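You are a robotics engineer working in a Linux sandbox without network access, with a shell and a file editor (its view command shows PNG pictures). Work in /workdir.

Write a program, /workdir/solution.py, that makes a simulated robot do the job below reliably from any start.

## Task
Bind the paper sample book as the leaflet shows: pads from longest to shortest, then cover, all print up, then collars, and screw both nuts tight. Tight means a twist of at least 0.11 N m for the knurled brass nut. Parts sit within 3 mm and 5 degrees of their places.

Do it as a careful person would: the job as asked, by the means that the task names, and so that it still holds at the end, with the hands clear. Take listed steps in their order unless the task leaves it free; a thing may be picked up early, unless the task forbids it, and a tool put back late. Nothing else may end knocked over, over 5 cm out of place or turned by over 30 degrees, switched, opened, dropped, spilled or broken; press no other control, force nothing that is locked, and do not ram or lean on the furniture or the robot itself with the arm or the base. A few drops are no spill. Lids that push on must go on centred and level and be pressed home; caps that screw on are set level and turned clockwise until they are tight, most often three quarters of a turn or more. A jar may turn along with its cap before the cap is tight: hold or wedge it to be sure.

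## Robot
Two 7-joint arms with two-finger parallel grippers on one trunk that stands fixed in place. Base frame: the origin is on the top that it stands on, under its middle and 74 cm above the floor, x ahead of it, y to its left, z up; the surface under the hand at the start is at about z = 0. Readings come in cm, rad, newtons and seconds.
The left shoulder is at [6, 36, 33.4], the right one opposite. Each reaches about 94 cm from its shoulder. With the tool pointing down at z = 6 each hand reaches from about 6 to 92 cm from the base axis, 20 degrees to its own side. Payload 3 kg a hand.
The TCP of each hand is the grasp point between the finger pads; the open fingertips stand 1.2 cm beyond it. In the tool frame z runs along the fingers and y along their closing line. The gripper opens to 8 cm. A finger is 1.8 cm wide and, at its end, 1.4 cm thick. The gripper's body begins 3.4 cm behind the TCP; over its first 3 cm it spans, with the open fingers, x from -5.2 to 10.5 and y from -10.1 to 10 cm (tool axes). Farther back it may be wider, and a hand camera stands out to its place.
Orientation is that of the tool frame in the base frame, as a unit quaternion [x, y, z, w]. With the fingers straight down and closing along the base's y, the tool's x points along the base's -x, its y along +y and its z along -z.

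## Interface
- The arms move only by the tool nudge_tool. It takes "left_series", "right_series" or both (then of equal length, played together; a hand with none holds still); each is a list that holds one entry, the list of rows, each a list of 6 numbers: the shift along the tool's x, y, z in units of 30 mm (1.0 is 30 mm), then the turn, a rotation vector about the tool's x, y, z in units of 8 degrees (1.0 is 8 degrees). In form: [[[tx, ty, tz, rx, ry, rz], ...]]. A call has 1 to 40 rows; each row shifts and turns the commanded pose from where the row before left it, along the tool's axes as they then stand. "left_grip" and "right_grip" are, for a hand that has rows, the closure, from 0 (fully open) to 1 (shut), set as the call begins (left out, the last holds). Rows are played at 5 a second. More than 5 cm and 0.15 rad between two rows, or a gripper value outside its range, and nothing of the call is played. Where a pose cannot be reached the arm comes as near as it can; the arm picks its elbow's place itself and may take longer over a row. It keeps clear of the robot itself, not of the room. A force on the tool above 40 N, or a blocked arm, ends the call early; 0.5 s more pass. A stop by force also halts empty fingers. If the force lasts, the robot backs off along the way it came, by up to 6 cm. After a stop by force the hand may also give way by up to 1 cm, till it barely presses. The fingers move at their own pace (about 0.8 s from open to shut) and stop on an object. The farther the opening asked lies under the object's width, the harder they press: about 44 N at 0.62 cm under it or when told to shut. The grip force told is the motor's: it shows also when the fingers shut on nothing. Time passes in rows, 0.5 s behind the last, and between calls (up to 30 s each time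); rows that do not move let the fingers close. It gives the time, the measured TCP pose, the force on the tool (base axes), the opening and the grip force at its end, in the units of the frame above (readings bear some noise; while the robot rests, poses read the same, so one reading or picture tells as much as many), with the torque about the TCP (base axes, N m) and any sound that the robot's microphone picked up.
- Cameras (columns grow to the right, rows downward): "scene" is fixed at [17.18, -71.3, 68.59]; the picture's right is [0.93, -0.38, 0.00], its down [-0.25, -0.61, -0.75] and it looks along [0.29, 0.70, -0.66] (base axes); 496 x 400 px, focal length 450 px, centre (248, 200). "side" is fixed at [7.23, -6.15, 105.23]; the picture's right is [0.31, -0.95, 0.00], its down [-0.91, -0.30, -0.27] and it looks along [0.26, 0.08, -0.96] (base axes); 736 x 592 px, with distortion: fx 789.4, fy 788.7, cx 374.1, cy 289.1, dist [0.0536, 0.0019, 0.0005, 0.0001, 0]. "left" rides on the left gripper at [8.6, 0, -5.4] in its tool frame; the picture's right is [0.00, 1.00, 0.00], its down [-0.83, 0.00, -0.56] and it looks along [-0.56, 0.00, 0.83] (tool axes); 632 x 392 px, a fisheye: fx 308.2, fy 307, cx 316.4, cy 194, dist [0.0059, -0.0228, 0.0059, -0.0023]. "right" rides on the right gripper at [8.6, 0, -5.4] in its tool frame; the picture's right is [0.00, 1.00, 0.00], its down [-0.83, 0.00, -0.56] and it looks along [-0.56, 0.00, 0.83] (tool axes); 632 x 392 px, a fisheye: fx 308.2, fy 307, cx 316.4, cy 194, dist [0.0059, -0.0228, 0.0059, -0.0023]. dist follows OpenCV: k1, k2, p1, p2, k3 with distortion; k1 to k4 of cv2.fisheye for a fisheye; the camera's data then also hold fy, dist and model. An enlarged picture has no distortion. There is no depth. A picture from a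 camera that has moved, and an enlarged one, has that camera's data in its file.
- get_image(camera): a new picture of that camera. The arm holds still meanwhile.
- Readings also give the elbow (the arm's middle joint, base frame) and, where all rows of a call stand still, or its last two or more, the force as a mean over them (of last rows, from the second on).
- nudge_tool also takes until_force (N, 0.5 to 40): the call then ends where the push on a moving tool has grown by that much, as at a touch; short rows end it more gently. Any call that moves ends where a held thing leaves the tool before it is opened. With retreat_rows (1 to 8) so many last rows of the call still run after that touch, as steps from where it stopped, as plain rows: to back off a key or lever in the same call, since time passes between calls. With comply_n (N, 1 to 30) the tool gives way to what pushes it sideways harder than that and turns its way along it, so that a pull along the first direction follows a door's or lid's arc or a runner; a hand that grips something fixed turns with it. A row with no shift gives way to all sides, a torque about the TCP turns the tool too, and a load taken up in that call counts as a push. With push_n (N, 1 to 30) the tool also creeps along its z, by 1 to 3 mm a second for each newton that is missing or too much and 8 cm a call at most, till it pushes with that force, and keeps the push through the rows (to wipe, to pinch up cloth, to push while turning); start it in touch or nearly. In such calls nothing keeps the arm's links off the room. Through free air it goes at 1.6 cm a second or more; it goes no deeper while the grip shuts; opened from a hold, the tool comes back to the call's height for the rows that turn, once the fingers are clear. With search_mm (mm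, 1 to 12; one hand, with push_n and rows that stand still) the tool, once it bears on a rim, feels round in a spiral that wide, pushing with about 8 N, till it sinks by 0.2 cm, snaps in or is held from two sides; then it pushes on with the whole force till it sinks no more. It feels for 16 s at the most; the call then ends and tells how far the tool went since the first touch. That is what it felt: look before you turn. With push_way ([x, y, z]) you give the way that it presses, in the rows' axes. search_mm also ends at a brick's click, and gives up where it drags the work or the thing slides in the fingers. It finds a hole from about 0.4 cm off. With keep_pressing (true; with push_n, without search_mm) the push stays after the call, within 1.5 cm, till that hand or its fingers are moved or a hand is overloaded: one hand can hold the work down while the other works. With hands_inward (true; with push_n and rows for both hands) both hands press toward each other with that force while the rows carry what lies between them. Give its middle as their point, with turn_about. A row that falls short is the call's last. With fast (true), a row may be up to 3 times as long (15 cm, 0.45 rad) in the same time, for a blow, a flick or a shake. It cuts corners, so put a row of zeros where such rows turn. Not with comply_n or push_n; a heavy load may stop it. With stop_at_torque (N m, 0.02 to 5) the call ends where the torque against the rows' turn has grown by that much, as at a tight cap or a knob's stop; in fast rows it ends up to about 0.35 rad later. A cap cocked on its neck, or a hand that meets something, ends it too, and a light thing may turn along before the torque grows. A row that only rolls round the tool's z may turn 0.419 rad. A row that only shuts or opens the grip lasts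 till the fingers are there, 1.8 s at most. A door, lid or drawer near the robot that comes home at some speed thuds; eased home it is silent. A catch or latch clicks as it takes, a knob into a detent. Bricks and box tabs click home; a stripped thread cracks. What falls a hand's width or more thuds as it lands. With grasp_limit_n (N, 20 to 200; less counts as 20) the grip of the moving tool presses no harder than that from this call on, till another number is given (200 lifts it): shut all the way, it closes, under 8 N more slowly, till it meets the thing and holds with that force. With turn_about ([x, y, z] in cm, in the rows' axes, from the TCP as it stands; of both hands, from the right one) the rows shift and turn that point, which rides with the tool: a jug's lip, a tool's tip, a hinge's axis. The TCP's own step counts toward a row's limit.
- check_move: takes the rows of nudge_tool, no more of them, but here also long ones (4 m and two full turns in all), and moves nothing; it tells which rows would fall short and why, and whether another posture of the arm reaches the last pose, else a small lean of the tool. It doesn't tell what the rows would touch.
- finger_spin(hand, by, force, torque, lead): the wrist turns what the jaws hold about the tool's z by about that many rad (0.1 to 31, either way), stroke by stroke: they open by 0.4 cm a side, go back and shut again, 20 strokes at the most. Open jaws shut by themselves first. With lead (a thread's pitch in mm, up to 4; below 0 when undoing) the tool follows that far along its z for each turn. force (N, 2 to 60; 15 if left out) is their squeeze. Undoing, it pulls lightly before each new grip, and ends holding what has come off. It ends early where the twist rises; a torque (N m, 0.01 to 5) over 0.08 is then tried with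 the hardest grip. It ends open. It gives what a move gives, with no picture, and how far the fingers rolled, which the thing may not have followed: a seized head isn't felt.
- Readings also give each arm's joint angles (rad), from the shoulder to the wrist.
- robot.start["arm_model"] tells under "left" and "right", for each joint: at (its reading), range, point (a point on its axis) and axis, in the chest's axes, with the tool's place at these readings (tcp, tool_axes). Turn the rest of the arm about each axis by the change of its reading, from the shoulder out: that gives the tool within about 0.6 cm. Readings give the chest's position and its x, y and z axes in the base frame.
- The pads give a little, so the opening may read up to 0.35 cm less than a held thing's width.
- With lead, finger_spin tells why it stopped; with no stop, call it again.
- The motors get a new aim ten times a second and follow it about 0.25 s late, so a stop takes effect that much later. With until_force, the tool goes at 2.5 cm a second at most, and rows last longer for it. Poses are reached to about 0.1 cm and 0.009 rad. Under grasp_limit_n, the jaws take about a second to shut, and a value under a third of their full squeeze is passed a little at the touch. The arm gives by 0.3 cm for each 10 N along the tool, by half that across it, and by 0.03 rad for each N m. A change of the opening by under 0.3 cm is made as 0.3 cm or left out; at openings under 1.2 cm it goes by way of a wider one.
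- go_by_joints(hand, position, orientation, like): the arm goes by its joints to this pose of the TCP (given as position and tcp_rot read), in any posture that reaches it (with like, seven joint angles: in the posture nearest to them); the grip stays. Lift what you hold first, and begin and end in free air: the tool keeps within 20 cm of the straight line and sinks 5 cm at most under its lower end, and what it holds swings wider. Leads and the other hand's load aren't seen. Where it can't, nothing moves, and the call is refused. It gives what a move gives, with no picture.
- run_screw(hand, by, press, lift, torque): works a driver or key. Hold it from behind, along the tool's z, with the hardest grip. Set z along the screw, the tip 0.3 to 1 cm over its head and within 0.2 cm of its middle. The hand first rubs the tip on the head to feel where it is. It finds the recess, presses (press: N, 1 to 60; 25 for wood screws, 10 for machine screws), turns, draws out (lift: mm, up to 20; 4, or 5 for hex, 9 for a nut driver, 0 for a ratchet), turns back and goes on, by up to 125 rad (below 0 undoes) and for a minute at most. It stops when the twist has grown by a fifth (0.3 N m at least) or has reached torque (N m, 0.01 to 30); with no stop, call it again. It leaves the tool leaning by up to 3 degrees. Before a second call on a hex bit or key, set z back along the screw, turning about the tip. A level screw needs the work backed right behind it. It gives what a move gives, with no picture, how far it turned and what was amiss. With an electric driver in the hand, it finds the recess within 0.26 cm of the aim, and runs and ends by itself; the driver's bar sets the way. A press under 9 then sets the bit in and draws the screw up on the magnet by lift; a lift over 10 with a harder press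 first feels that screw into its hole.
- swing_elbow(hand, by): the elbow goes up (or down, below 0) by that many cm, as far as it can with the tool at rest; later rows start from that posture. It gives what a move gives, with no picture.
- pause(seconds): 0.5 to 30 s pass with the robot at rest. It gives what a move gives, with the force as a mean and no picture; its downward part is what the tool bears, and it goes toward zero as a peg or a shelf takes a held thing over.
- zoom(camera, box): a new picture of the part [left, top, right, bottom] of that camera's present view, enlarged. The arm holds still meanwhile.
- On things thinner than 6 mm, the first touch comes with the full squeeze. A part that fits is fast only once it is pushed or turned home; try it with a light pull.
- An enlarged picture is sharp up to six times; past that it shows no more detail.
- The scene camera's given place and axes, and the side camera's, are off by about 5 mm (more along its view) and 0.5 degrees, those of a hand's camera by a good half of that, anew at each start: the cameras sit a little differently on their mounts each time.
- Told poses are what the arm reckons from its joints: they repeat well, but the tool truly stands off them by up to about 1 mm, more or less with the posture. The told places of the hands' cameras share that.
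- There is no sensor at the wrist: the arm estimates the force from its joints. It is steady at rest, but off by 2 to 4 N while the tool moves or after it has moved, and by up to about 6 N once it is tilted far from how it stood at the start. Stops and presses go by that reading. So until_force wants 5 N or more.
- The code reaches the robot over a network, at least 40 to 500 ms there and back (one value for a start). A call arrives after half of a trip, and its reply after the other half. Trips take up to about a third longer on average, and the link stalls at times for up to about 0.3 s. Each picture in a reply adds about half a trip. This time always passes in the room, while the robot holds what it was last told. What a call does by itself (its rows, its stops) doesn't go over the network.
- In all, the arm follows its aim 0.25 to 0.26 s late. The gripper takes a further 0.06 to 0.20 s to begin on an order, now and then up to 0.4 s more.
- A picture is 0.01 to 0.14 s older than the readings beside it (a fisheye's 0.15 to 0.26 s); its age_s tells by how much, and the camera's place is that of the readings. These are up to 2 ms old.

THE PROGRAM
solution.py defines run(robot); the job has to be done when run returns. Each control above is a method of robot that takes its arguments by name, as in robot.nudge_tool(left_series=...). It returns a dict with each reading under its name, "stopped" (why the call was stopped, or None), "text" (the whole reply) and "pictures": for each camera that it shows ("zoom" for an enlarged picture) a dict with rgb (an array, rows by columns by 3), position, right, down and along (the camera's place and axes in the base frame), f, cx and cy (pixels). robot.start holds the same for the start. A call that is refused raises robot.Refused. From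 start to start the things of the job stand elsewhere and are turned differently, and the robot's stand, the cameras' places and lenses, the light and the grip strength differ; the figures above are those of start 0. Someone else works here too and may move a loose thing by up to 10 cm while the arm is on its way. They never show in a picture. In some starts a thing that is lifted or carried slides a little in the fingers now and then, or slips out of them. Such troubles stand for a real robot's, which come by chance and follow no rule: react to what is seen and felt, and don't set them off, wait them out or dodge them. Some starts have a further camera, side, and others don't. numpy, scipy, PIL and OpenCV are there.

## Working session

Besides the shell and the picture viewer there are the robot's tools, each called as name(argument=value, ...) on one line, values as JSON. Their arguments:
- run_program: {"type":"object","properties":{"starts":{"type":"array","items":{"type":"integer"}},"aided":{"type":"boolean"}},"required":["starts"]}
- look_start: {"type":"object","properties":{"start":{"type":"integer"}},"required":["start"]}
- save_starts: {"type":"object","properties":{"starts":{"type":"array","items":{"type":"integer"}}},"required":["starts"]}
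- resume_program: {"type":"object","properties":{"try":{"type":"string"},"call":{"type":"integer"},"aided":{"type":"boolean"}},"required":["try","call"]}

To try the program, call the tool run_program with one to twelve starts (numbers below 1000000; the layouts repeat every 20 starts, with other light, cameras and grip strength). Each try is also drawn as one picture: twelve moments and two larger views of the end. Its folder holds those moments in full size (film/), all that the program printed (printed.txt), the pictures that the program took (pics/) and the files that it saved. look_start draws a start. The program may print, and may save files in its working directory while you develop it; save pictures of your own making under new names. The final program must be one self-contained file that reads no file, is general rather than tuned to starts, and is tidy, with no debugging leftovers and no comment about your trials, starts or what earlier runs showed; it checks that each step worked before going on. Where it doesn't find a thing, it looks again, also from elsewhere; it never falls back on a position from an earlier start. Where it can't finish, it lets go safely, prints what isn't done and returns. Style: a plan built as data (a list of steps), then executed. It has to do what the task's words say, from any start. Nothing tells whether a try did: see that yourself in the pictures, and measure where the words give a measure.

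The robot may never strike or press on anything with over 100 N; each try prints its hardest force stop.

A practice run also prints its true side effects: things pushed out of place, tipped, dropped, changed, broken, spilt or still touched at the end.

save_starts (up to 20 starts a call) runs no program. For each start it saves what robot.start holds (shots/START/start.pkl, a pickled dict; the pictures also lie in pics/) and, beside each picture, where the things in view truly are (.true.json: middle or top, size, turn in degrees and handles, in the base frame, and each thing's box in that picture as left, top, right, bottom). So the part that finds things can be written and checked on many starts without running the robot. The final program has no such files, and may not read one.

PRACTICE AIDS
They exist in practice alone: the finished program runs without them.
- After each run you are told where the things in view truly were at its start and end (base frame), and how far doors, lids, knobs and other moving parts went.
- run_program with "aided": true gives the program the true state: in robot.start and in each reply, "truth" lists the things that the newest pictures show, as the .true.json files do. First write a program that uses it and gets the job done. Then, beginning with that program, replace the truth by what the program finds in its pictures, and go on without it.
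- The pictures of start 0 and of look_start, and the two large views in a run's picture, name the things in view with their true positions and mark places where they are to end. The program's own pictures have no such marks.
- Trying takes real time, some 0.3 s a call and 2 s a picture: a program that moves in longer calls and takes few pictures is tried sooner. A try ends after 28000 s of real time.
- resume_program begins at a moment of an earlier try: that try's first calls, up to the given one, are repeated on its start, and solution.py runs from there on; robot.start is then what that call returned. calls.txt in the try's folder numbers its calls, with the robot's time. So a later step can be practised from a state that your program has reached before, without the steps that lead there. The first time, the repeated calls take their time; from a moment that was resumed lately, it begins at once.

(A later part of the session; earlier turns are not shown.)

```bash
cd /workdir && wc -l src/*.py && cat src/a_geometry.py src/b_shapes.py src/c_things.py
```

```text
   92 src/a_geometry.py
   97 src/b_shapes.py
  140 src/c_things.py
  259 src/d_vision.py
  206 src/e_hands.py
  346 src/f_bench.py
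  507 src/g_job.py
  120 src/z_debug.py
 1767 total
"""Bind the paper sample book: stack pads and cover on the posts, add the collars, screw the nuts tight.

All lengths are in cm. Everything is located with the hand cameras, by fitting edge models of
the known parts to the pictures. The left hand assembles; the right hand steadies the book and
fetches what the left cannot reach.
"""
import itertools
from collections import namedtuple
from functools import cached_property

import cv2
import numpy as np
from scipy.spatial.transform import Rotation

X, Y, Z = np.eye(3)


# ---------------------------------------------------------------------------------- geometry

def turn(axis, degrees):
    return Rotation.from_rotvec(np.radians(degrees) * np.asarray(axis, float)).as_matrix()


def rotvec(R):
    return Rotation.from_matrix(R).as_rotvec()


def unit(v):
    return v / np.maximum(np.linalg.norm(v, axis=-1, keepdims=True), 1e-9)


def angle_between(a, b):
    return np.degrees(np.arccos(np.clip(unit(a) @ unit(b), -1, 1)))


def heading(v):
    return np.degrees(np.arctan2(v[1], v[0]))


def wrap(degrees, middle=0.0):
    return (degrees - middle + 180) % 360 - 180 + middle


def aligning(a, b):
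    """The smallest rotation that turns direction a into direction b."""
    return turn(unit(np.cross(a, b) + 1e-7 * Y), angle_between(a, b))


def pointing_down(yaw, pitch=0.0):
    """Tool axes. At yaw 0 the camera is toward -x; pitch leans the wrist away from the camera."""
    return turn(Z, yaw) @ np.diag([-1.0, 1.0, -1.0]) @ turn(Y, pitch)


def box_corners(half):
    return np.array(list(itertools.product((-1, 1), repeat=3))) * half


class Pose:
    def __init__(self, p=(0, 0, 0), R=np.eye(3)):
        self.p, self.R = np.array(p, float), np.array(R, float)

    def __matmul__(self, other):
        if isinstance(other, Pose):
            return Pose(self @ other.p, self.R @ other.R)
        return np.asarray(other, float) @ self.R.T + self.p

    @property
    def inverse(self):
        return Pose(-self.R.T @ self.p, self.R.T)

    @property
    def yaw(self):
        return heading(self.R[:, 0])

    @property
    def tilt(self):
        return angle_between(self.R[:, 2], Z)

    def shifted(self, by):
        return Pose(self.p + by, self.R)

    def at_height(self, z):
        return Pose([self.p[0], self.p[1], z], self.R)

    def turned(self, R, about):
        return Pose(about + R @ (self.p - about), R @ self.R)


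def level(p, yaw):
    return Pose(p, turn(Z, yaw))


# ------------------------------------------------------------------------------------ shapes
# A shape lists, in its own frame, points on the edges that an eye may see, with their directions.

def segment(a, b, spacing):
    a, b = np.array(a, float), np.array(b, float)
    n = max(1, round(np.linalg.norm(b - a) / spacing))
    points = a + (b - a) * ((np.arange(n) + 0.5) / n)[:, None]
    return np.hstack([points, np.tile(unit(b - a), (n, 1))])


def circle(centre, radius, n):
    t = (np.arange(n) + 0.5) * 2 * np.pi / n
    c, s, o = np.cos(t), np.sin(t), np.zeros(n)
    return np.column_stack([centre[0] + radius * c, centre[1] + radius * s, centre[2] + o, -s, c, o])


class Shape:
    def visible_edges(self, eye):
        edges = self.edges(eye)
        steps = np.geomspace(0.05, 2.0, 16)[:, None, None]
        sight = edges[:, :3] + steps * unit(eye - edges[:, :3])
        return edges[~self.contains(sight).any(axis=0)]


class Slab(Shape):
    """A box about its middle, long along x, with through holes."""

    def __init__(self, length, width, thickness, holes=()):
        self.half = np.array([length, width, thickness]) / 2
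        self.holes = np.array(holes, float).reshape(-1, 2)
        a, b, c = self.half
        corners = [(a, b), (-a, b), (-a, -b), (a, -b), (a, b)]
        spacing = max(0.3, (length + width) / 80)
        parts = [segment((*p, z), (*q, z), spacing) for z in (c, -c) for p, q in zip(corners, corners[1:])]
        parts += [circle((*h, z), HOLE_RADIUS, 20) for z in (c, -c) for h in self.holes]
        self.outline = np.vstack(parts)

    def edges(self, eye):
        return self.outline

    def contains(self, points):
        inside = (np.abs(points) < self.half - 0.008).all(axis=-1)
        for hole in self.holes:
            inside &= np.linalg.norm(points[..., :2] - hole, axis=-1) > HOLE_RADIUS + 0.008
        return inside


class Holes(Shape):
    """The upper rims of a sheet's two holes, about the point midway between them."""

    def visible_edges(self, eye):
        return np.vstack([circle((0, y, 0), HOLE_RADIUS, 20) for y in POST_OFFSETS])


class Turned(Shape):
    """A solid of revolution about z, from a rising (z, radius) profile, bored from below."""

    def __init__(self, profile, bore=0.0, bore_top=-np.inf):
        self.z, self.r = np.array(profile, float).T
        self.bore, self.bore_top = bore, bore_top
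        self.half = np.array([self.r.max(), self.r.max(), np.ptp(self.z) / 2])
        rings = list(profile) + [(z, bore) for z in self.z[[0, -1]] if z <= bore_top]
        self.rings = np.vstack([circle((0, 0, z), r, int(12 + 28 * r)) for z, r in rings])

    def edges(self, eye):
        parts = [self.rings]
        for z0, z1, r0, r1 in zip(self.z, self.z[1:], self.r, self.r[1:]):
            if r0 == r1 and np.hypot(*eye[:2]) > r0:
                half_angle = np.arccos(r0 / np.hypot(*eye[:2]))
                for t in np.arctan2(eye[1], eye[0]) + np.array([-half_angle, half_angle]):
                    x, y = r0 * np.cos(t), r0 * np.sin(t)
                    parts.append(segment((x, y, z0), (x, y, z1), 0.12))
        return np.vstack(parts)

    def contains(self, points):
        r, z = np.linalg.norm(points[..., :2], axis=-1), points[..., 2]
        bored = (r < self.bore + 0.008) & (z < self.bore_top + 0.01)
        return (r < np.interp(z, self.z, self.r) - 0.008) & (z > self.z[0]) & (z < self.z[-1]) & ~bored

    def contacts(self, direction):
        """Where a flat jaw touches it that comes from this direction."""
        along = self.rings[:, :3] @ direction
        return self.rings[along > along.max() - 0.04, :3]


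class Group(Shape):
    def __init__(self, *members):
        self.members = members
        self.half = np.max([shape.half + np.abs(offset) for shape, offset in members], axis=0)

    def edges(self, eye):
        return np.vstack([s.edges(eye - o) + np.r_[o, 0, 0, 0] for s, o in self.members])

    def contains(self, points):
        return np.any([s.contains(points - o) for s, o in self.members], axis=0)


# ------------------------------------------------------------------------------------ things
# Sheets have x toward their holes and z out of their print; collars and nuts have z up.
# The book's frame lies midway between the tips of its posts, with x toward that end.

SHEET_WIDTH = 5.6
HOLE_RADIUS = 0.3
HOLE_INSET = 1.2
POST_OFFSETS = (1.8, -1.8)
POST_LENGTH = 6.8
THREAD_LENGTH = 1.25
THREAD_PITCH = 0.08
NUT_SLIP_ON = 0.5
BOARD_TOP = 0.8
RAIL_TOP = 1.6
MAT_TOP = 0.3
TIP_HEIGHT = 7.5
LEAFLET_SLOPE = 63
TOPPLING_LEAN = 35

PADS = [("purple pad", 19.6, (118, 64, 140)), ("blue pad", 18.2, (33, 73, 137)),
        ("green pad", 16.8, (47, 140, 52)), ("yellow pad", 15.4, (235, 205, 30)),
        ("orange pad", 14.0, (185, 88, 14)), ("red pad", 12.6, (168, 34, 23)),
        ("pink pad", 11.2, (235, 160, 162)), ("white pad", 9.8, (195, 186, 156))]
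BLACK, WHITE, GREEN = (58, 53, 42), (195, 186, 160), (42, 67, 45)
WOOD, BRASS, STEEL = (165, 132, 86), (195, 142, 42), (165, 152, 122)

COLLAR = Turned([(-0.4, 0.75), (0.4, 0.75)], bore=0.29, bore_top=0.4)
NUT = Turned([(-0.72, 0.65), (-0.52, 0.65), (-0.42, 0.9), (0.62, 0.9), (0.72, 0.8)], bore=0.275, bore_top=0.3)
PAD_BOARD = Slab(33, 22, BOARD_TOP)
MIDDLE_SLOTS = (-4.3, 4.3)
COVER_SLOT = 8.5

Block = namedtuple("Block", "pose half radius")
Block.__doc__ = "An obstacle: a box with rounded corners that reaches down from its top without end."


def post_tip(length):
    return Turned([(-length, 0.245), (-0.1, 0.245), (0.0, 0.15)])


class Thing:
    """Something on the table. `seat` is its place in the book's frame, and it is `bound` once it sits there."""

    def __init__(self, name, shape, colour, height, fittings=()):
        self.name, self.shape, self.colour, self.height, self.fittings = name, shape, colour, height, fittings
        self.half = shape.half
        self.pose = self.seat = None
        self.bound = False
        self.tried_grasps, self.mirages = [], []

    @property
    def is_round(self):
        return isinstance(self.shape, Turned)

    @property
    def mouth(self):
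        """Where a post enters from below; for a sheet, the point midway between its holes."""
        return np.array([0 if self.is_round else self.half[0] - HOLE_INSET, 0, -self.half[2]])

    @property
    def corners(self):
        return box_corners(self.half)

    @cached_property
    def grid(self):
        """Points all over its top and its underside."""
        return np.array(list(itertools.product(*[np.linspace(-h, h, int(2.8 * h) + 2) for h in self.half])))

    def doubt(self, pose):
        """Grows with each time that it was sought at this place in vain."""
        return 0.15 * sum(np.linalg.norm(pose.p - p) < self.half[1] + 0.3 for p in self.mirages)

    def lean(self, R):
        """Degrees by which a collar or nut with these axes is off upright."""
        tilt = angle_between(R[:, 2], Z)
        return min(tilt, 180 - tilt) if self.shape is COLLAR else tilt

    def unrest(self, R):
        """Least if a collar or nut with these axes would come to stand when let go, next least if it lies on its side."""
        return min(self.lean(R), TOPPLING_LEAN + abs(self.lean(R) - 90))

    def depth(self, R):
        """How far a collar or nut with these axes reaches below its middle."""
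        return self.half[2] * abs(R[2, 2]) + self.half[0] * np.hypot(*R[:2, 2])

    def blocks(self):
        if self.is_round:
            R = self.pose.R
            along = self.half[0] * abs(R[2, 2]) + self.half[2] * np.hypot(*R[:2, 2])
            half = np.array([along, self.half[0], self.depth(R)])
            return [Block(level(self.pose.p, heading(R[:, 2])), half, half[:2].min() * abs(R[2, 2]) ** 8)]
        return [Block(self.pose, self.half, 0.0)] + [
            Block(self.pose @ Pose((x, y, 0)), np.array([a, b, top - self.half[2]]), 0.0)
            for x, y, a, b, top in self.fittings]


def sheet(name, length, thickness, colour):
    holes = [(length / 2 - HOLE_INSET, y) for y in POST_OFFSETS]
    return Thing(name, Slab(length, SHEET_WIDTH, thickness, holes), colour, RAIL_TOP + thickness / 2)


def pad_board():
    return Thing("pad board", PAD_BOARD, WOOD, BOARD_TOP / 2, [(0, y, 16.5, 0.4, RAIL_TOP) for y in (-3.2, 3.2)])


def cover_board():
    rails = [(COVER_SLOT + x, 0, 0.4, 3.5, RAIL_TOP) for x in (-1.6, 1.6)]
    pegs = [(x, 0, 0.2, 0.2, 1.3) for x in (-11.0, -7.2, -3.4, 0.4)]
    return Thing("cover board", Slab(27, 7.5, BOARD_TOP), WOOD, BOARD_TOP / 2, rails + pegs)


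def distances(blocks, points, padding=0.0):
    """How far each point is from the table and the blocks, these widened by the padding; 2 cm at most."""
    nearest = np.minimum(points[..., 2], 2.0)
    flat = points.reshape(-1, 3)
    middle, spread = (flat.max(axis=0) + flat.min(axis=0)) / 2, np.ptp(flat, axis=0) / 2
    for pose, half, radius in blocks:
        gaps = (middle - pose.p) @ pose.R
        if (np.r_[np.abs(gaps[:2]), gaps[2]] - spread @ np.abs(pose.R) - half > 2 + padding).any():
            continue
        local = (points - pose.p) @ pose.R
        beyond = np.abs(local[..., :2]) - half[:2] + radius
        beside = np.linalg.norm(np.maximum(beyond, 0), axis=-1) + np.minimum(beyond.max(axis=-1), 0) - radius - padding
        above = local[..., 2] - half[2]
        outside = np.hypot(np.maximum(beside, 0), np.maximum(above, 0))
        nearest = np.minimum(nearest, outside + np.minimum(np.maximum(beside, above), 0))
    return nearest


def surface_heights(blocks, places):
    """The height of the topmost surface at each of the places."""
    heights = np.zeros(len(places))
    for pose, half, _ in blocks:
        top, normal = pose @ (half[2] * Z), pose.R[:, 2]
        spots = places + np.outer((top - places) @ normal / normal[2], Z)
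        inside = (np.abs((spots - top) @ pose.R[:, :2]) < half[:2]).all(axis=1)
        heights = np.maximum(heights, spots[:, 2] * inside)
    return heights
```

```bash
cd /workdir && cat src/d_vision.py src/e_hands.py
```

```text
# ------------------------------------------------------------------------------------ vision

Match = namedtuple("Match", "pose score")

FIXED = 1e-3
LOOSE = (1, 1, 1, 12, 12, 6)
ROUGHLY = (0.3, 0.3, 0.3, 12, 12, 12)
LEVEL = (1, 1, 1, FIXED, FIXED, 4)
LYING_FLAT = (1, 1, FIXED, FIXED, FIXED, 4)


class View:
    """A picture with its camera. `free` marks the pixels that the hand itself does not cover."""

    def __init__(self, rgb, camera, focal, centre, dist=None):
        self.rgb, self.camera, self.focal, self.centre, self.dist = rgb, camera, focal, centre, dist
        self.free = np.ones(rgb.shape[:2], np.uint8)

    def project(self, points):
        d = (np.asarray(points, float) - self.camera.p) @ self.camera.R
        if self.dist is None:
            return self.centre + self.focal * d[..., :2] / np.maximum(d[..., 2:], 0.05)
        theta = np.arctan2(np.linalg.norm(d[..., :2], axis=-1, keepdims=True), d[..., 2:])
        theta = np.minimum(theta, 1.4)
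        bent = theta * (1 + sum(k * theta ** (2 * i + 2) for i, k in enumerate(self.dist)))
        return self.centre + self.focal * bent * unit(d[..., :2])

    def scale_at(self, point):
        """Pixels per cm."""
        across = self.project(point + 0.1 * self.camera.R[:, :2].T) - self.project(point)
        return 10 * np.linalg.norm(across, axis=1).min()

    def point_at(self, pixel, z):
        ray = self.camera.R @ np.append((pixel - self.centre) / self.focal, 1)
        return self.camera.p + ray * (z - self.camera.p[2]) / ray[2]

    @staticmethod
    def sample(image, pixels):
        if len(pixels) == 0:
            return np.zeros(0)
        grid = np.asarray(pixels, np.float32).reshape(len(pixels), -1, 2)
        values = cv2.remap(image, grid[..., 0], grid[..., 1], cv2.INTER_LINEAR)
        return values.reshape(np.shape(pixels)[:-1] + image.shape[2:])

    def sees(self, points):
        return self.sample(self.free, self.project(points)) > 0

    def cover(self, corners):
        """Mark what lies within the outline of these points as hidden."""
        outline = cv2.convexHull(np.clip(self.project(corners), -4000, 4000).astype(np.int32))
        cv2.fillConvexPoly(self.free, outline, 0)

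    def without(self, outlines):
        view = View(self.rgb, self.camera, self.focal, self.centre, self.dist)
        view.free = self.free.copy()
        for corners in outlines:
            view.cover(corners)
        return view

    def from_above(self, middle, size, scale):
        """The same sight as a camera that looks straight down would have it, at so many pixels per cm."""
        camera = Pose(self.camera.p, np.diag([1.0, -1.0, -1.0]))
        width, height = (np.array(size) * scale).astype(int)
        centre = np.array([width, height]) / 2 - scale * ((middle - camera.p) @ camera.R)[:2]
        u, v = np.meshgrid(np.arange(width) - width / 2, np.arange(height) - height / 2)
        pixels = self.project(middle + (u[..., None] * X - v[..., None] * Y) / scale)
        blur = 0.4 * self.scale_at(middle) / scale
        rgb = cv2.GaussianBlur(self.rgb, (0, 0), blur) if blur > 0.5 else self.rgb
        view = View(self.sample(rgb, pixels), camera, np.full(2, scale * (camera.p[2] - middle[2])), centre)
        view.free = self.sample(self.free, pixels)
        return view

    @cached_property
    def edge_field(self):
        """Squared colour gradient, as a vector at twice its angle so that the sign drops out."""
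        image = cv2.GaussianBlur(np.log(self.rgb.astype(np.float32) + 20), (0, 0), 0.9)
        grey = image.mean(axis=2, keepdims=True)
        image = grey + 1.6 * (image - grey)
        gx, gy = (cv2.Sobel(image, cv2.CV_32F, *d, scale=1 / 8) for d in ((1, 0), (0, 1)))
        field = np.dstack([(gx * gx - gy * gy).sum(axis=2), 2 * (gx * gy).sum(axis=2)])
        return field * cv2.erode(self.free, np.ones((7, 7), np.uint8))[..., None]

    @cached_property
    def faint(self):
        """The gradient of an edge that is just worth noticing."""
        strength = np.sqrt(np.linalg.norm(self.edge_field, axis=2))
        return max(0.012, 2.5 * np.median(strength[strength > 0]))

    @cached_property
    def soft_field(self):
        """The edge field with all clear edges made alike, and a little blurred."""
        field = self.edge_field / (np.linalg.norm(self.edge_field, axis=2, keepdims=True) + self.faint ** 2)
        return cv2.split(cv2.GaussianBlur(field, (0, 0), 1.2))

    @cached_property
    def tints(self):
        return tint(self.rgb)

    def colour_contrast(self, thing, pose):
        """How much more a flat thing's colour shows just inside its outline than just outside; 1 at most."""
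        t = np.linspace(-1, 1, 15)
        rim = np.array([(a, b, 0) for side in (-1, 1) for s in t for a, b in ((side, s), (s, side))])
        shares = []
        for margin in (-0.6, 1.0):
            spots = pose @ (rim * (thing.half + margin))
            alike = likeness(self.sample(self.tints, self.project(spots)), thing.colour)
            shares.append(np.average(alike, weights=self.sees(spots) + 1e-6))
        return shares[0] - 0.5 * shares[1]

    def drawn(self, shape, pose, anywhere=False):
        """The shape's visible edge points, their pixels and their normals in the picture."""
        edges = shape.visible_edges(pose.inverse @ self.camera.p)
        if not anywhere:
            edges = edges[self.sees(pose @ edges[:, :3])]
        points = pose @ edges[:, :3]
        pixels = self.project(points)
        along = unit(self.project(points + 0.02 * edges[:, 3:] @ pose.R.T) - pixels)
        return points, pixels, along[:, ::-1] * [1, -1]

    def nearest_edges(self, pixels, normals, reach):
        """Offsets along the normals to the likeliest edges within reach pixels, and how clear they are."""
        offsets = np.linspace(-reach, reach, 2 * int(reach + 1) + 1)
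        field = self.sample(self.edge_field, pixels[:, None] + offsets[:, None] * normals[:, None])
        strength = np.sqrt(np.maximum(0, (field * doubled(normals)[:, None]).sum(axis=2)))
        before, here, after = strength[:, :-2], strength[:, 1:-1], strength[:, 2:]
        clarity = here ** 2 / (here ** 2 + self.faint ** 2) * ((here >= before) & (here > after))
        best = (clarity * here ** 0.25 * np.exp(-1.5 * (offsets[1:-1] / reach) ** 2)).argmax(axis=1)
        at = np.arange(len(pixels)), best
        vertex = 0.5 * (before[at] - after[at]) / np.minimum(before[at] - 2 * here[at] + after[at], -1e-9)
        return offsets[best + 1] + np.clip(vertex, -0.5, 0.5) * (offsets[1] - offsets[0]), clarity[at]


def doubled(normals):
    return np.column_stack([normals[:, 0] ** 2 - normals[:, 1] ** 2, 2 * normals[:, 0] * normals[:, 1]])


def two_directions(normals):
    """Split edge points into those that run along the outline's main direction and the others."""
    directions = doubled(normals)
    major = directions @ directions.mean(axis=0) > 0
    return [major, ~major] if 0 < major.sum() < len(major) else [major | True] * 2


def tint(rgb):
    """Two axes of hue that hardly change with the light and, counting for little, the brightness."""
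    rgb = np.asarray(rgb, np.float32)
    brightness = rgb.max(axis=-1, keepdims=True) + 30
    hue = rgb @ np.array([[0.71, -0.71, 0], [0.41, 0.41, -0.82]], np.float32).T / brightness
    return np.concatenate([hue, 0.2 * np.log(brightness)], axis=-1)


def likeness(tints, colour):
    return np.exp(-0.5 * ((tints - tint(colour)) ** 2).sum(axis=-1) / 0.1 ** 2)


def fit(views, shape, pose, freedom, reach, axes=np.eye(3)):
    """Move the shape onto the edges in the views.

    freedom: the expected error of the given pose along (cm) and about (degrees) the axes.
    reach: how far (cm) to look for edges at first. The score is the share of edges confirmed.
    """
    stiffness = 1 / np.r_[freedom[:3], np.radians(freedom[3:])] ** 2
    scales = [view.scale_at(pose.p) for view in views]
    moved, score = np.zeros(6), 0.0
    for width in np.repeat(np.geomspace(max(reach, 0.07), 0.07, 4), 3):
        normal, gradient, confirmed = np.diag(stiffness), -stiffness * moved, []
        for view, scale in zip(views, scales):
            points, pixels, normals = view.drawn(shape, pose)
            if len(points) < 12:
                continue
            span = max(width * scale, 2.5)
            offsets, clarity = view.nearest_edges(pixels, normals, span)
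            motions = [a for a in axes.T] + [np.cross(a, points - pose.p) for a in axes.T]
            J = np.column_stack([((view.project(points + 1e-3 * m) - pixels) * normals).sum(axis=1) * 1e3
                                 for m in motions])
            weights = clarity / (1 + (2.5 * offsets / span) ** 2) / (0.5 * span) ** 2
            normal, gradient = normal + J.T @ (weights[:, None] * J), gradient + J.T @ (weights * offsets)
            close = clarity * np.exp(-0.5 * (offsets / max(0.035 * scale, 1.0)) ** 2)
            confirmed.append(0.5 * close.mean() + 0.5 * min(close[group].mean() for group in two_directions(normals)))
        if not confirmed:
            return Match(pose, 0.0)
        step = np.linalg.solve(normal, gradient)
        moved += step
        pose = Pose(pose.p + axes @ step[:3], Rotation.from_rotvec(axes @ step[3:]).as_matrix() @ pose.R)
        score = float(np.mean(confirmed))
    return Match(pose, score)


def holes_shown(view, thing, pose):
    """How clearly the holes of a sheet show where this pose has them."""
    return fit([view], Holes(), pose @ Pose(thing.mouth * (1, 1, -1)), (0.2, 0.2, FIXED, FIXED, FIXED, 2), 0.2).score


def sweep(view, shape, pose, colour=None):
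    """Slide the shape, at the height and turn of the pose, over a view from above; gives a score for each pixel.

    Edges of both directions have to be there, so that a mere straight line scores low.
    """
    _, pixels, normals = view.drawn(shape, pose, anywhere=True)
    offsets = np.round(pixels - view.project(pose.p)).astype(int)
    half = np.abs(offsets).max() + 5
    directions, agreement = doubled(normals), []
    for group in two_directions(normals):
        kernel = np.zeros((2 * half + 1, 2 * half + 1, 2), np.float32)
        np.add.at(kernel, (offsets[group, 1] + half, offsets[group, 0] + half), directions[group] / group.sum())
        agreement.append(sum(correlate(*pair) for pair in zip(view.soft_field, cv2.split(kernel))))
    score = 0.65 * np.minimum(*agreement) + 0.35 * np.maximum(*agreement)
    if colour is not None:
        body = np.zeros(kernel.shape[:2], np.float32)
        cv2.fillConvexPoly(body, cv2.convexHull((offsets + half).astype(np.int32)), 1)
        ring = cv2.dilate(body, np.ones((11, 11))) - body
        score += 0.35 * correlate(likeness(view.tints, colour) * view.free, body / body.sum() - 0.5 * ring / ring.sum())
    return score


def correlate(image, kernel):
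    return cv2.filter2D(image, -1, kernel, borderType=cv2.BORDER_CONSTANT)


def peak(view, score, pose):
    v, u = np.unravel_index(score.argmax(), score.shape)
    return Match(Pose(view.point_at(np.array([u, v]), pose.p[2]), pose.R), float(score[v, u]))


def search(view, shape, poses, colour, count, apart):
    """The likeliest places of the shape in a view from above; the poses give its heights and turns."""
    scores = np.array([sweep(view, shape, pose, colour) for pose in poses])
    score, index = scores.max(axis=0), scores.argmax(axis=0)
    found = []
    for _ in range(count):
        v, u = np.unravel_index(score.argmax(), score.shape)
        found.append(peak(view, score, poses[index[v, u]]))
        cv2.circle(score, (int(u), int(v)), int(apart * view.scale_at(poses[0].p)), -9, -1)
    return found


def likeliest(view, shape, poses, colour=None, bonus=0.0):
    """Each of the poses, slid to where it suits a view from above best; the best first."""
    matches = [peak(view, sweep(view, shape, pose, colour) + bonus, pose) for pose in poses]
    return sorted(matches, key=lambda match: -match.score)


def best_of(matches):
    return max(matches, key=lambda match: match.score)


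def identify(views, shape, poses, freedom, play, good, axes=np.eye(3)):
    """Fit the shape from the first pose. Unless that turns out good, try all poses, each slid by up to `play` cm."""
    best = fit(views, shape, poses[0], freedom, 0.25, axes)
    if best.score >= good:
        return best
    size = 2 * (np.linalg.norm(shape.half) + play) + 1
    patch = views[0].from_above(poses[0].p, (size, size), np.clip(200 / size, 9, 26))
    near = np.zeros(patch.free.shape, np.float32)
    cv2.circle(near, (len(near) // 2,) * 2, int(play * len(near) / size), 1, -1)
    starts = likeliest(patch, shape, poses, bonus=near)[:8]
    return best_of([best] + [fit(views, shape, start.pose, freedom, 0.25, axes) for start in starts])


# ------------------------------------------------------------------------------------- hands

FINGER_REACH = 1.28
FINGER_HALF_WIDTH = 0.9
FULL_OPENING = 8.0


class Setback(Exception):
    """Something did not go as meant; the step begins again with a fresh look."""


def lofted(first, second, spacing):
    """Points on the faces of the solid between two sections, each given as (z, x from, x to, y from, y to)."""
    counts = (np.maximum(np.abs(np.diff(first[1:])), np.abs(np.diff(second[1:])))[::2] / spacing).astype(int) + 2
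    levels = np.linspace(first, second, int(abs(second[0] - first[0]) / (2 * spacing)) + 2)
    return np.array([(x, y, z) for k, (z, x0, x1, y0, y1) in enumerate(levels)
                     for i, x in enumerate(np.linspace(x0, x1, counts[0]))
                     for j, y in enumerate(np.linspace(y0, y1, counts[1]))
                     if k == 0 or i in (0, counts[0] - 1) or j in (0, counts[1] - 1)])


FINGER_PAD = lofted((FINGER_REACH, -0.9, 0.9, 0, 1.4), (-0.7, -0.9, 0.9, 0, 1.5), 0.4)
FINGER_LINK = lofted((-0.7, -0.9, 0.9, 0.3, 1.5), (-3.4, -1, 1, 1.5, 3.1), 0.8)
HAND_BODY = np.vstack([lofted((-3.0, -2.4, 2.4, -10.4, 10.4), (-8, -2.6, 2.6, -10.4, 10.4), 1.3),
                       lofted((-4.2, -5.6, -2, -2, 2), (-8.7, -5.6, -2, -2, 2), 1.2),
                       lofted((-4.8, 9.2, 10.4, -2.4, 2.4), (-6.1, 6.8, 11, -2.4, 2.4), 1.0),
                       lofted((-9, -5, 5, -5, 5), (-24, -6, 6, -6, 6), 3.5)])


def finger_parts(opening):
    return [(part + opening / 2 * Y) * [1, side, 1] for part in (FINGER_PAD, FINGER_LINK) for side in (1, -1)]


def finger_drop(pitch):
    """How far the fingers' lowest corner lies under the TCP."""
    return FINGER_REACH * np.cos(np.radians(pitch)) + FINGER_HALF_WIDTH * abs(np.sin(np.radians(pitch)))


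class Link:
    """The robot, with its latest readings."""

    def __init__(self, robot):
        self.robot, self.reading = robot, robot.start

    def call(self, control, **arguments):
        try:
            reply = getattr(self.robot, control)(**arguments)
        except self.robot.Refused as refusal:
            raise Setback(f"{control} was refused: {refusal}") from refusal
        if "left_position" in reply:
            self.reading = reply
        return reply


class Hand:
    """One arm with its gripper and camera. `aim` follows the commanded pose, `hold` is the load's pose in the tool."""

    def __init__(self, link, side, shoulder, middle_yaw):
        self.link, self.side, self.shoulder, self.middle_yaw = link, side, np.array(shoulder), middle_yaw
        self.aim = self.pose
        self.lens = link.reading["pictures"][side]
        axes = np.column_stack([self.lens["right"], self.lens["down"], self.lens["along"]])
        self.mount = self.pose.inverse @ Pose(self.lens["position"], Rotation.from_matrix(axes).as_matrix())
        self.calibrated = False
        self.load = self.hold = self.posture = None

    def read(self, name):
        return self.link.reading[f"{self.side}_{name}"]

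    @property
    def pose(self):
        return Pose(self.read("position"), Rotation.from_quat(self.read("tcp_rot")).as_matrix())

    @property
    def opening(self):
        return self.read("opening")

    def yaw_of(self, pose):
        """The tool's yaw, counted the way round that the wrist can go."""
        return wrap(heading(pose.R[:, 1]) - 90, self.middle_yaw)

    def strain(self, pose):
        """Grows as the wrist comes so near the shoulder that the arm can hardly fold enough."""
        return max(0, 31 - np.linalg.norm((pose @ (-20 * Z))[:2] - self.shoulder)) / 3

    def path(self, waypoints, step, swing=7.0):
        poses = []
        for a, b in zip([self.aim, *waypoints], waypoints):
            spin = self.yaw_of(b) - self.yaw_of(a)
            lean = rotvec(turn(Z, -spin) @ b.R @ a.R.T)
            n = int(max(np.linalg.norm(b.p - a.p) / step, np.hypot(spin, np.degrees(np.linalg.norm(lean))) / swing)) + 1
            poses += [Pose(a.p + t * (b.p - a.p), turn(Z, t * spin) @ Rotation.from_rotvec(t * lean).as_matrix() @ a.R)
                      for t in np.arange(1, n + 1) / n]
        return poses

    def rows(self, poses):
        """Rows through the poses, and where they end; the rounding of each row is made up for in the next."""
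        rows, at = [], self.aim
        for pose in poses:
            step = at.inverse @ pose
            shift, spin = np.round(step.p, 2), np.round(rotvec(step.R), 3)
            rows.append([float(v) for v in (*shift / 3, *np.degrees(spin) / 8)])
            at = at @ Pose(shift, Rotation.from_rotvec(spin).as_matrix())
        return rows, at

    def reaches(self, *waypoints):
        rows, _ = self.rows(self.path(waypoints, 60, 50))
        return "fall short" not in self.link.call("check_move", **{f"{self.side}_series": [rows]})["text"]

    def play(self, poses, opening=None, **options):
        """Go through the poses. False if a stop that the options ask for ended the move."""
        if opening is not None:
            options[f"{self.side}_grip"] = float(1 - opening / FULL_OPENING)
        for first in range(0, len(poses), 40):
            rows, end = self.rows(poses[first:first + 40])
            stopped = self.link.call("nudge_tool", **{f"{self.side}_series": [rows]}, **options)["stopped"]
            astray = np.linalg.norm(self.pose.p - end.p) > 0.8 or np.linalg.norm(rotvec(self.pose.R @ end.R.T)) > 0.06
            self.aim = self.pose if stopped or astray else end
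            if self.load and (self.opening < 0.35 or "left the tool" in (stopped or "")):
                self.lose_load()
            if (stopped or astray) and ("until_force" in options or "stop_at_torque" in options):
                return False
            if stopped or astray:
                raise Setback(f"the {self.side} hand did not get through: {stopped or 'it fell short'}")
        return True

    def lose_load(self):
        thing, last_seen, self.load = self.load, self.pose @ self.hold, None
        thing.pose = level(last_seen.p, last_seen.yaw).at_height(thing.height)
        raise Setback(f"the {thing.name} slipped out of the fingers")

    def move(self, *waypoints, step=3.0, **options):
        return self.play(self.path(waypoints, step), **options)

    def feel(self, goal, step=0.12, force=6.5):
        """Go slowly toward the goal until something is in the way; gives how far short of it the tool is."""
        for _ in range(3):
            start = self.aim
            if self.move(goal, step=step, until_force=force):
                return 0.0
            if np.linalg.norm(self.aim.p - start.p) < 0.15:
                break
        return float(np.linalg.norm(self.aim.p - goal.p))

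    def settle(self, goal, point=(0, 0, 0), tolerance=0.05):
        """Go to the goal and trim the aim until this point of the tool is where it should be."""
        self.move(goal, goal, step=1.5)
        for gain in (0.7, 0.5, 0.4, 0.3, 0.3, 0.3):
            error = goal @ point - self.pose @ point
            if np.hypot(*error[:2]) < tolerance and abs(error[2]) < 0.12:
                break
            trimmed = self.aim.shifted(gain * error)
            self.move(trimmed, trimmed)

    def roll(self, degrees, opening):
        """Set the fingers, then turn about the tool's axis; clockwise from above if it points down."""
        angles = np.linspace(0, degrees, int(abs(degrees) / 21) + 2)
        self.play([self.aim @ Pose(R=turn(Z, angle)) for angle in angles], opening, grasp_limit_n=200)

    def open(self, opening):
        self.load = None
        self.move(self.aim, opening=opening)

    def close(self, force):
        self.move(self.aim, opening=0.0, grasp_limit_n=force)

    def keep_posture(self):
        """Called at one and the same pose each time: undoes any drift of the elbow since the first call."""
        joints = np.array(self.read("joint angles"))
        if self.posture is None:
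            self.posture = joints
        elif np.abs(joints - self.posture).max() > 0.2:
            self.link.call("go_by_joints", hand=self.side, position=self.aim.p.tolist(), like=self.posture.tolist(),
                           orientation=Rotation.from_matrix(self.aim.R).as_quat().tolist())
            self.aim = self.pose

    def view_of(self, picture, pose):
        focal = np.array([picture["f"], picture.get("fy", picture["f"])])
        centre = np.array([picture["cx"], picture["cy"]]) - 0.5
        view = View(picture["rgb"], pose @ self.mount, focal, centre, picture.get("dist"))
        for part in finger_parts(self.opening):
            view.cover(pose @ part)
        return view

    def lens_at(self, pose):
        """The camera's geometry with the tool at this pose, for planning."""
        return self.view_of(self.lens, pose)

    def look(self, points=None):
        """The camera's whole picture, or an enlarged one of the part that holds the points."""
        if points is None:
            picture = self.link.call("get_image", camera=self.side)["pictures"][self.side]
        else:
            picture = self.link.call("zoom", camera=self.side, box=self.box_around(points))["pictures"]["zoom"]
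        view = self.view_of(picture, self.pose)
        view.free[view.rgb.max(axis=2) < 5] = 0
        return view

    def box_around(self, points):
        pixels = self.lens_at(self.pose).project(points)
        size = np.array(self.lens["rgb"].shape[1::-1])
        middle = np.clip((pixels.min(axis=0) + pixels.max(axis=0)) / 2, 12, size - 12)
        half = np.minimum(np.maximum(np.ptp(pixels, axis=0) / 2 + 8, 45), np.minimum(middle, size - middle))
        return [int(v) for v in (*middle - half, *middle + half)]
```

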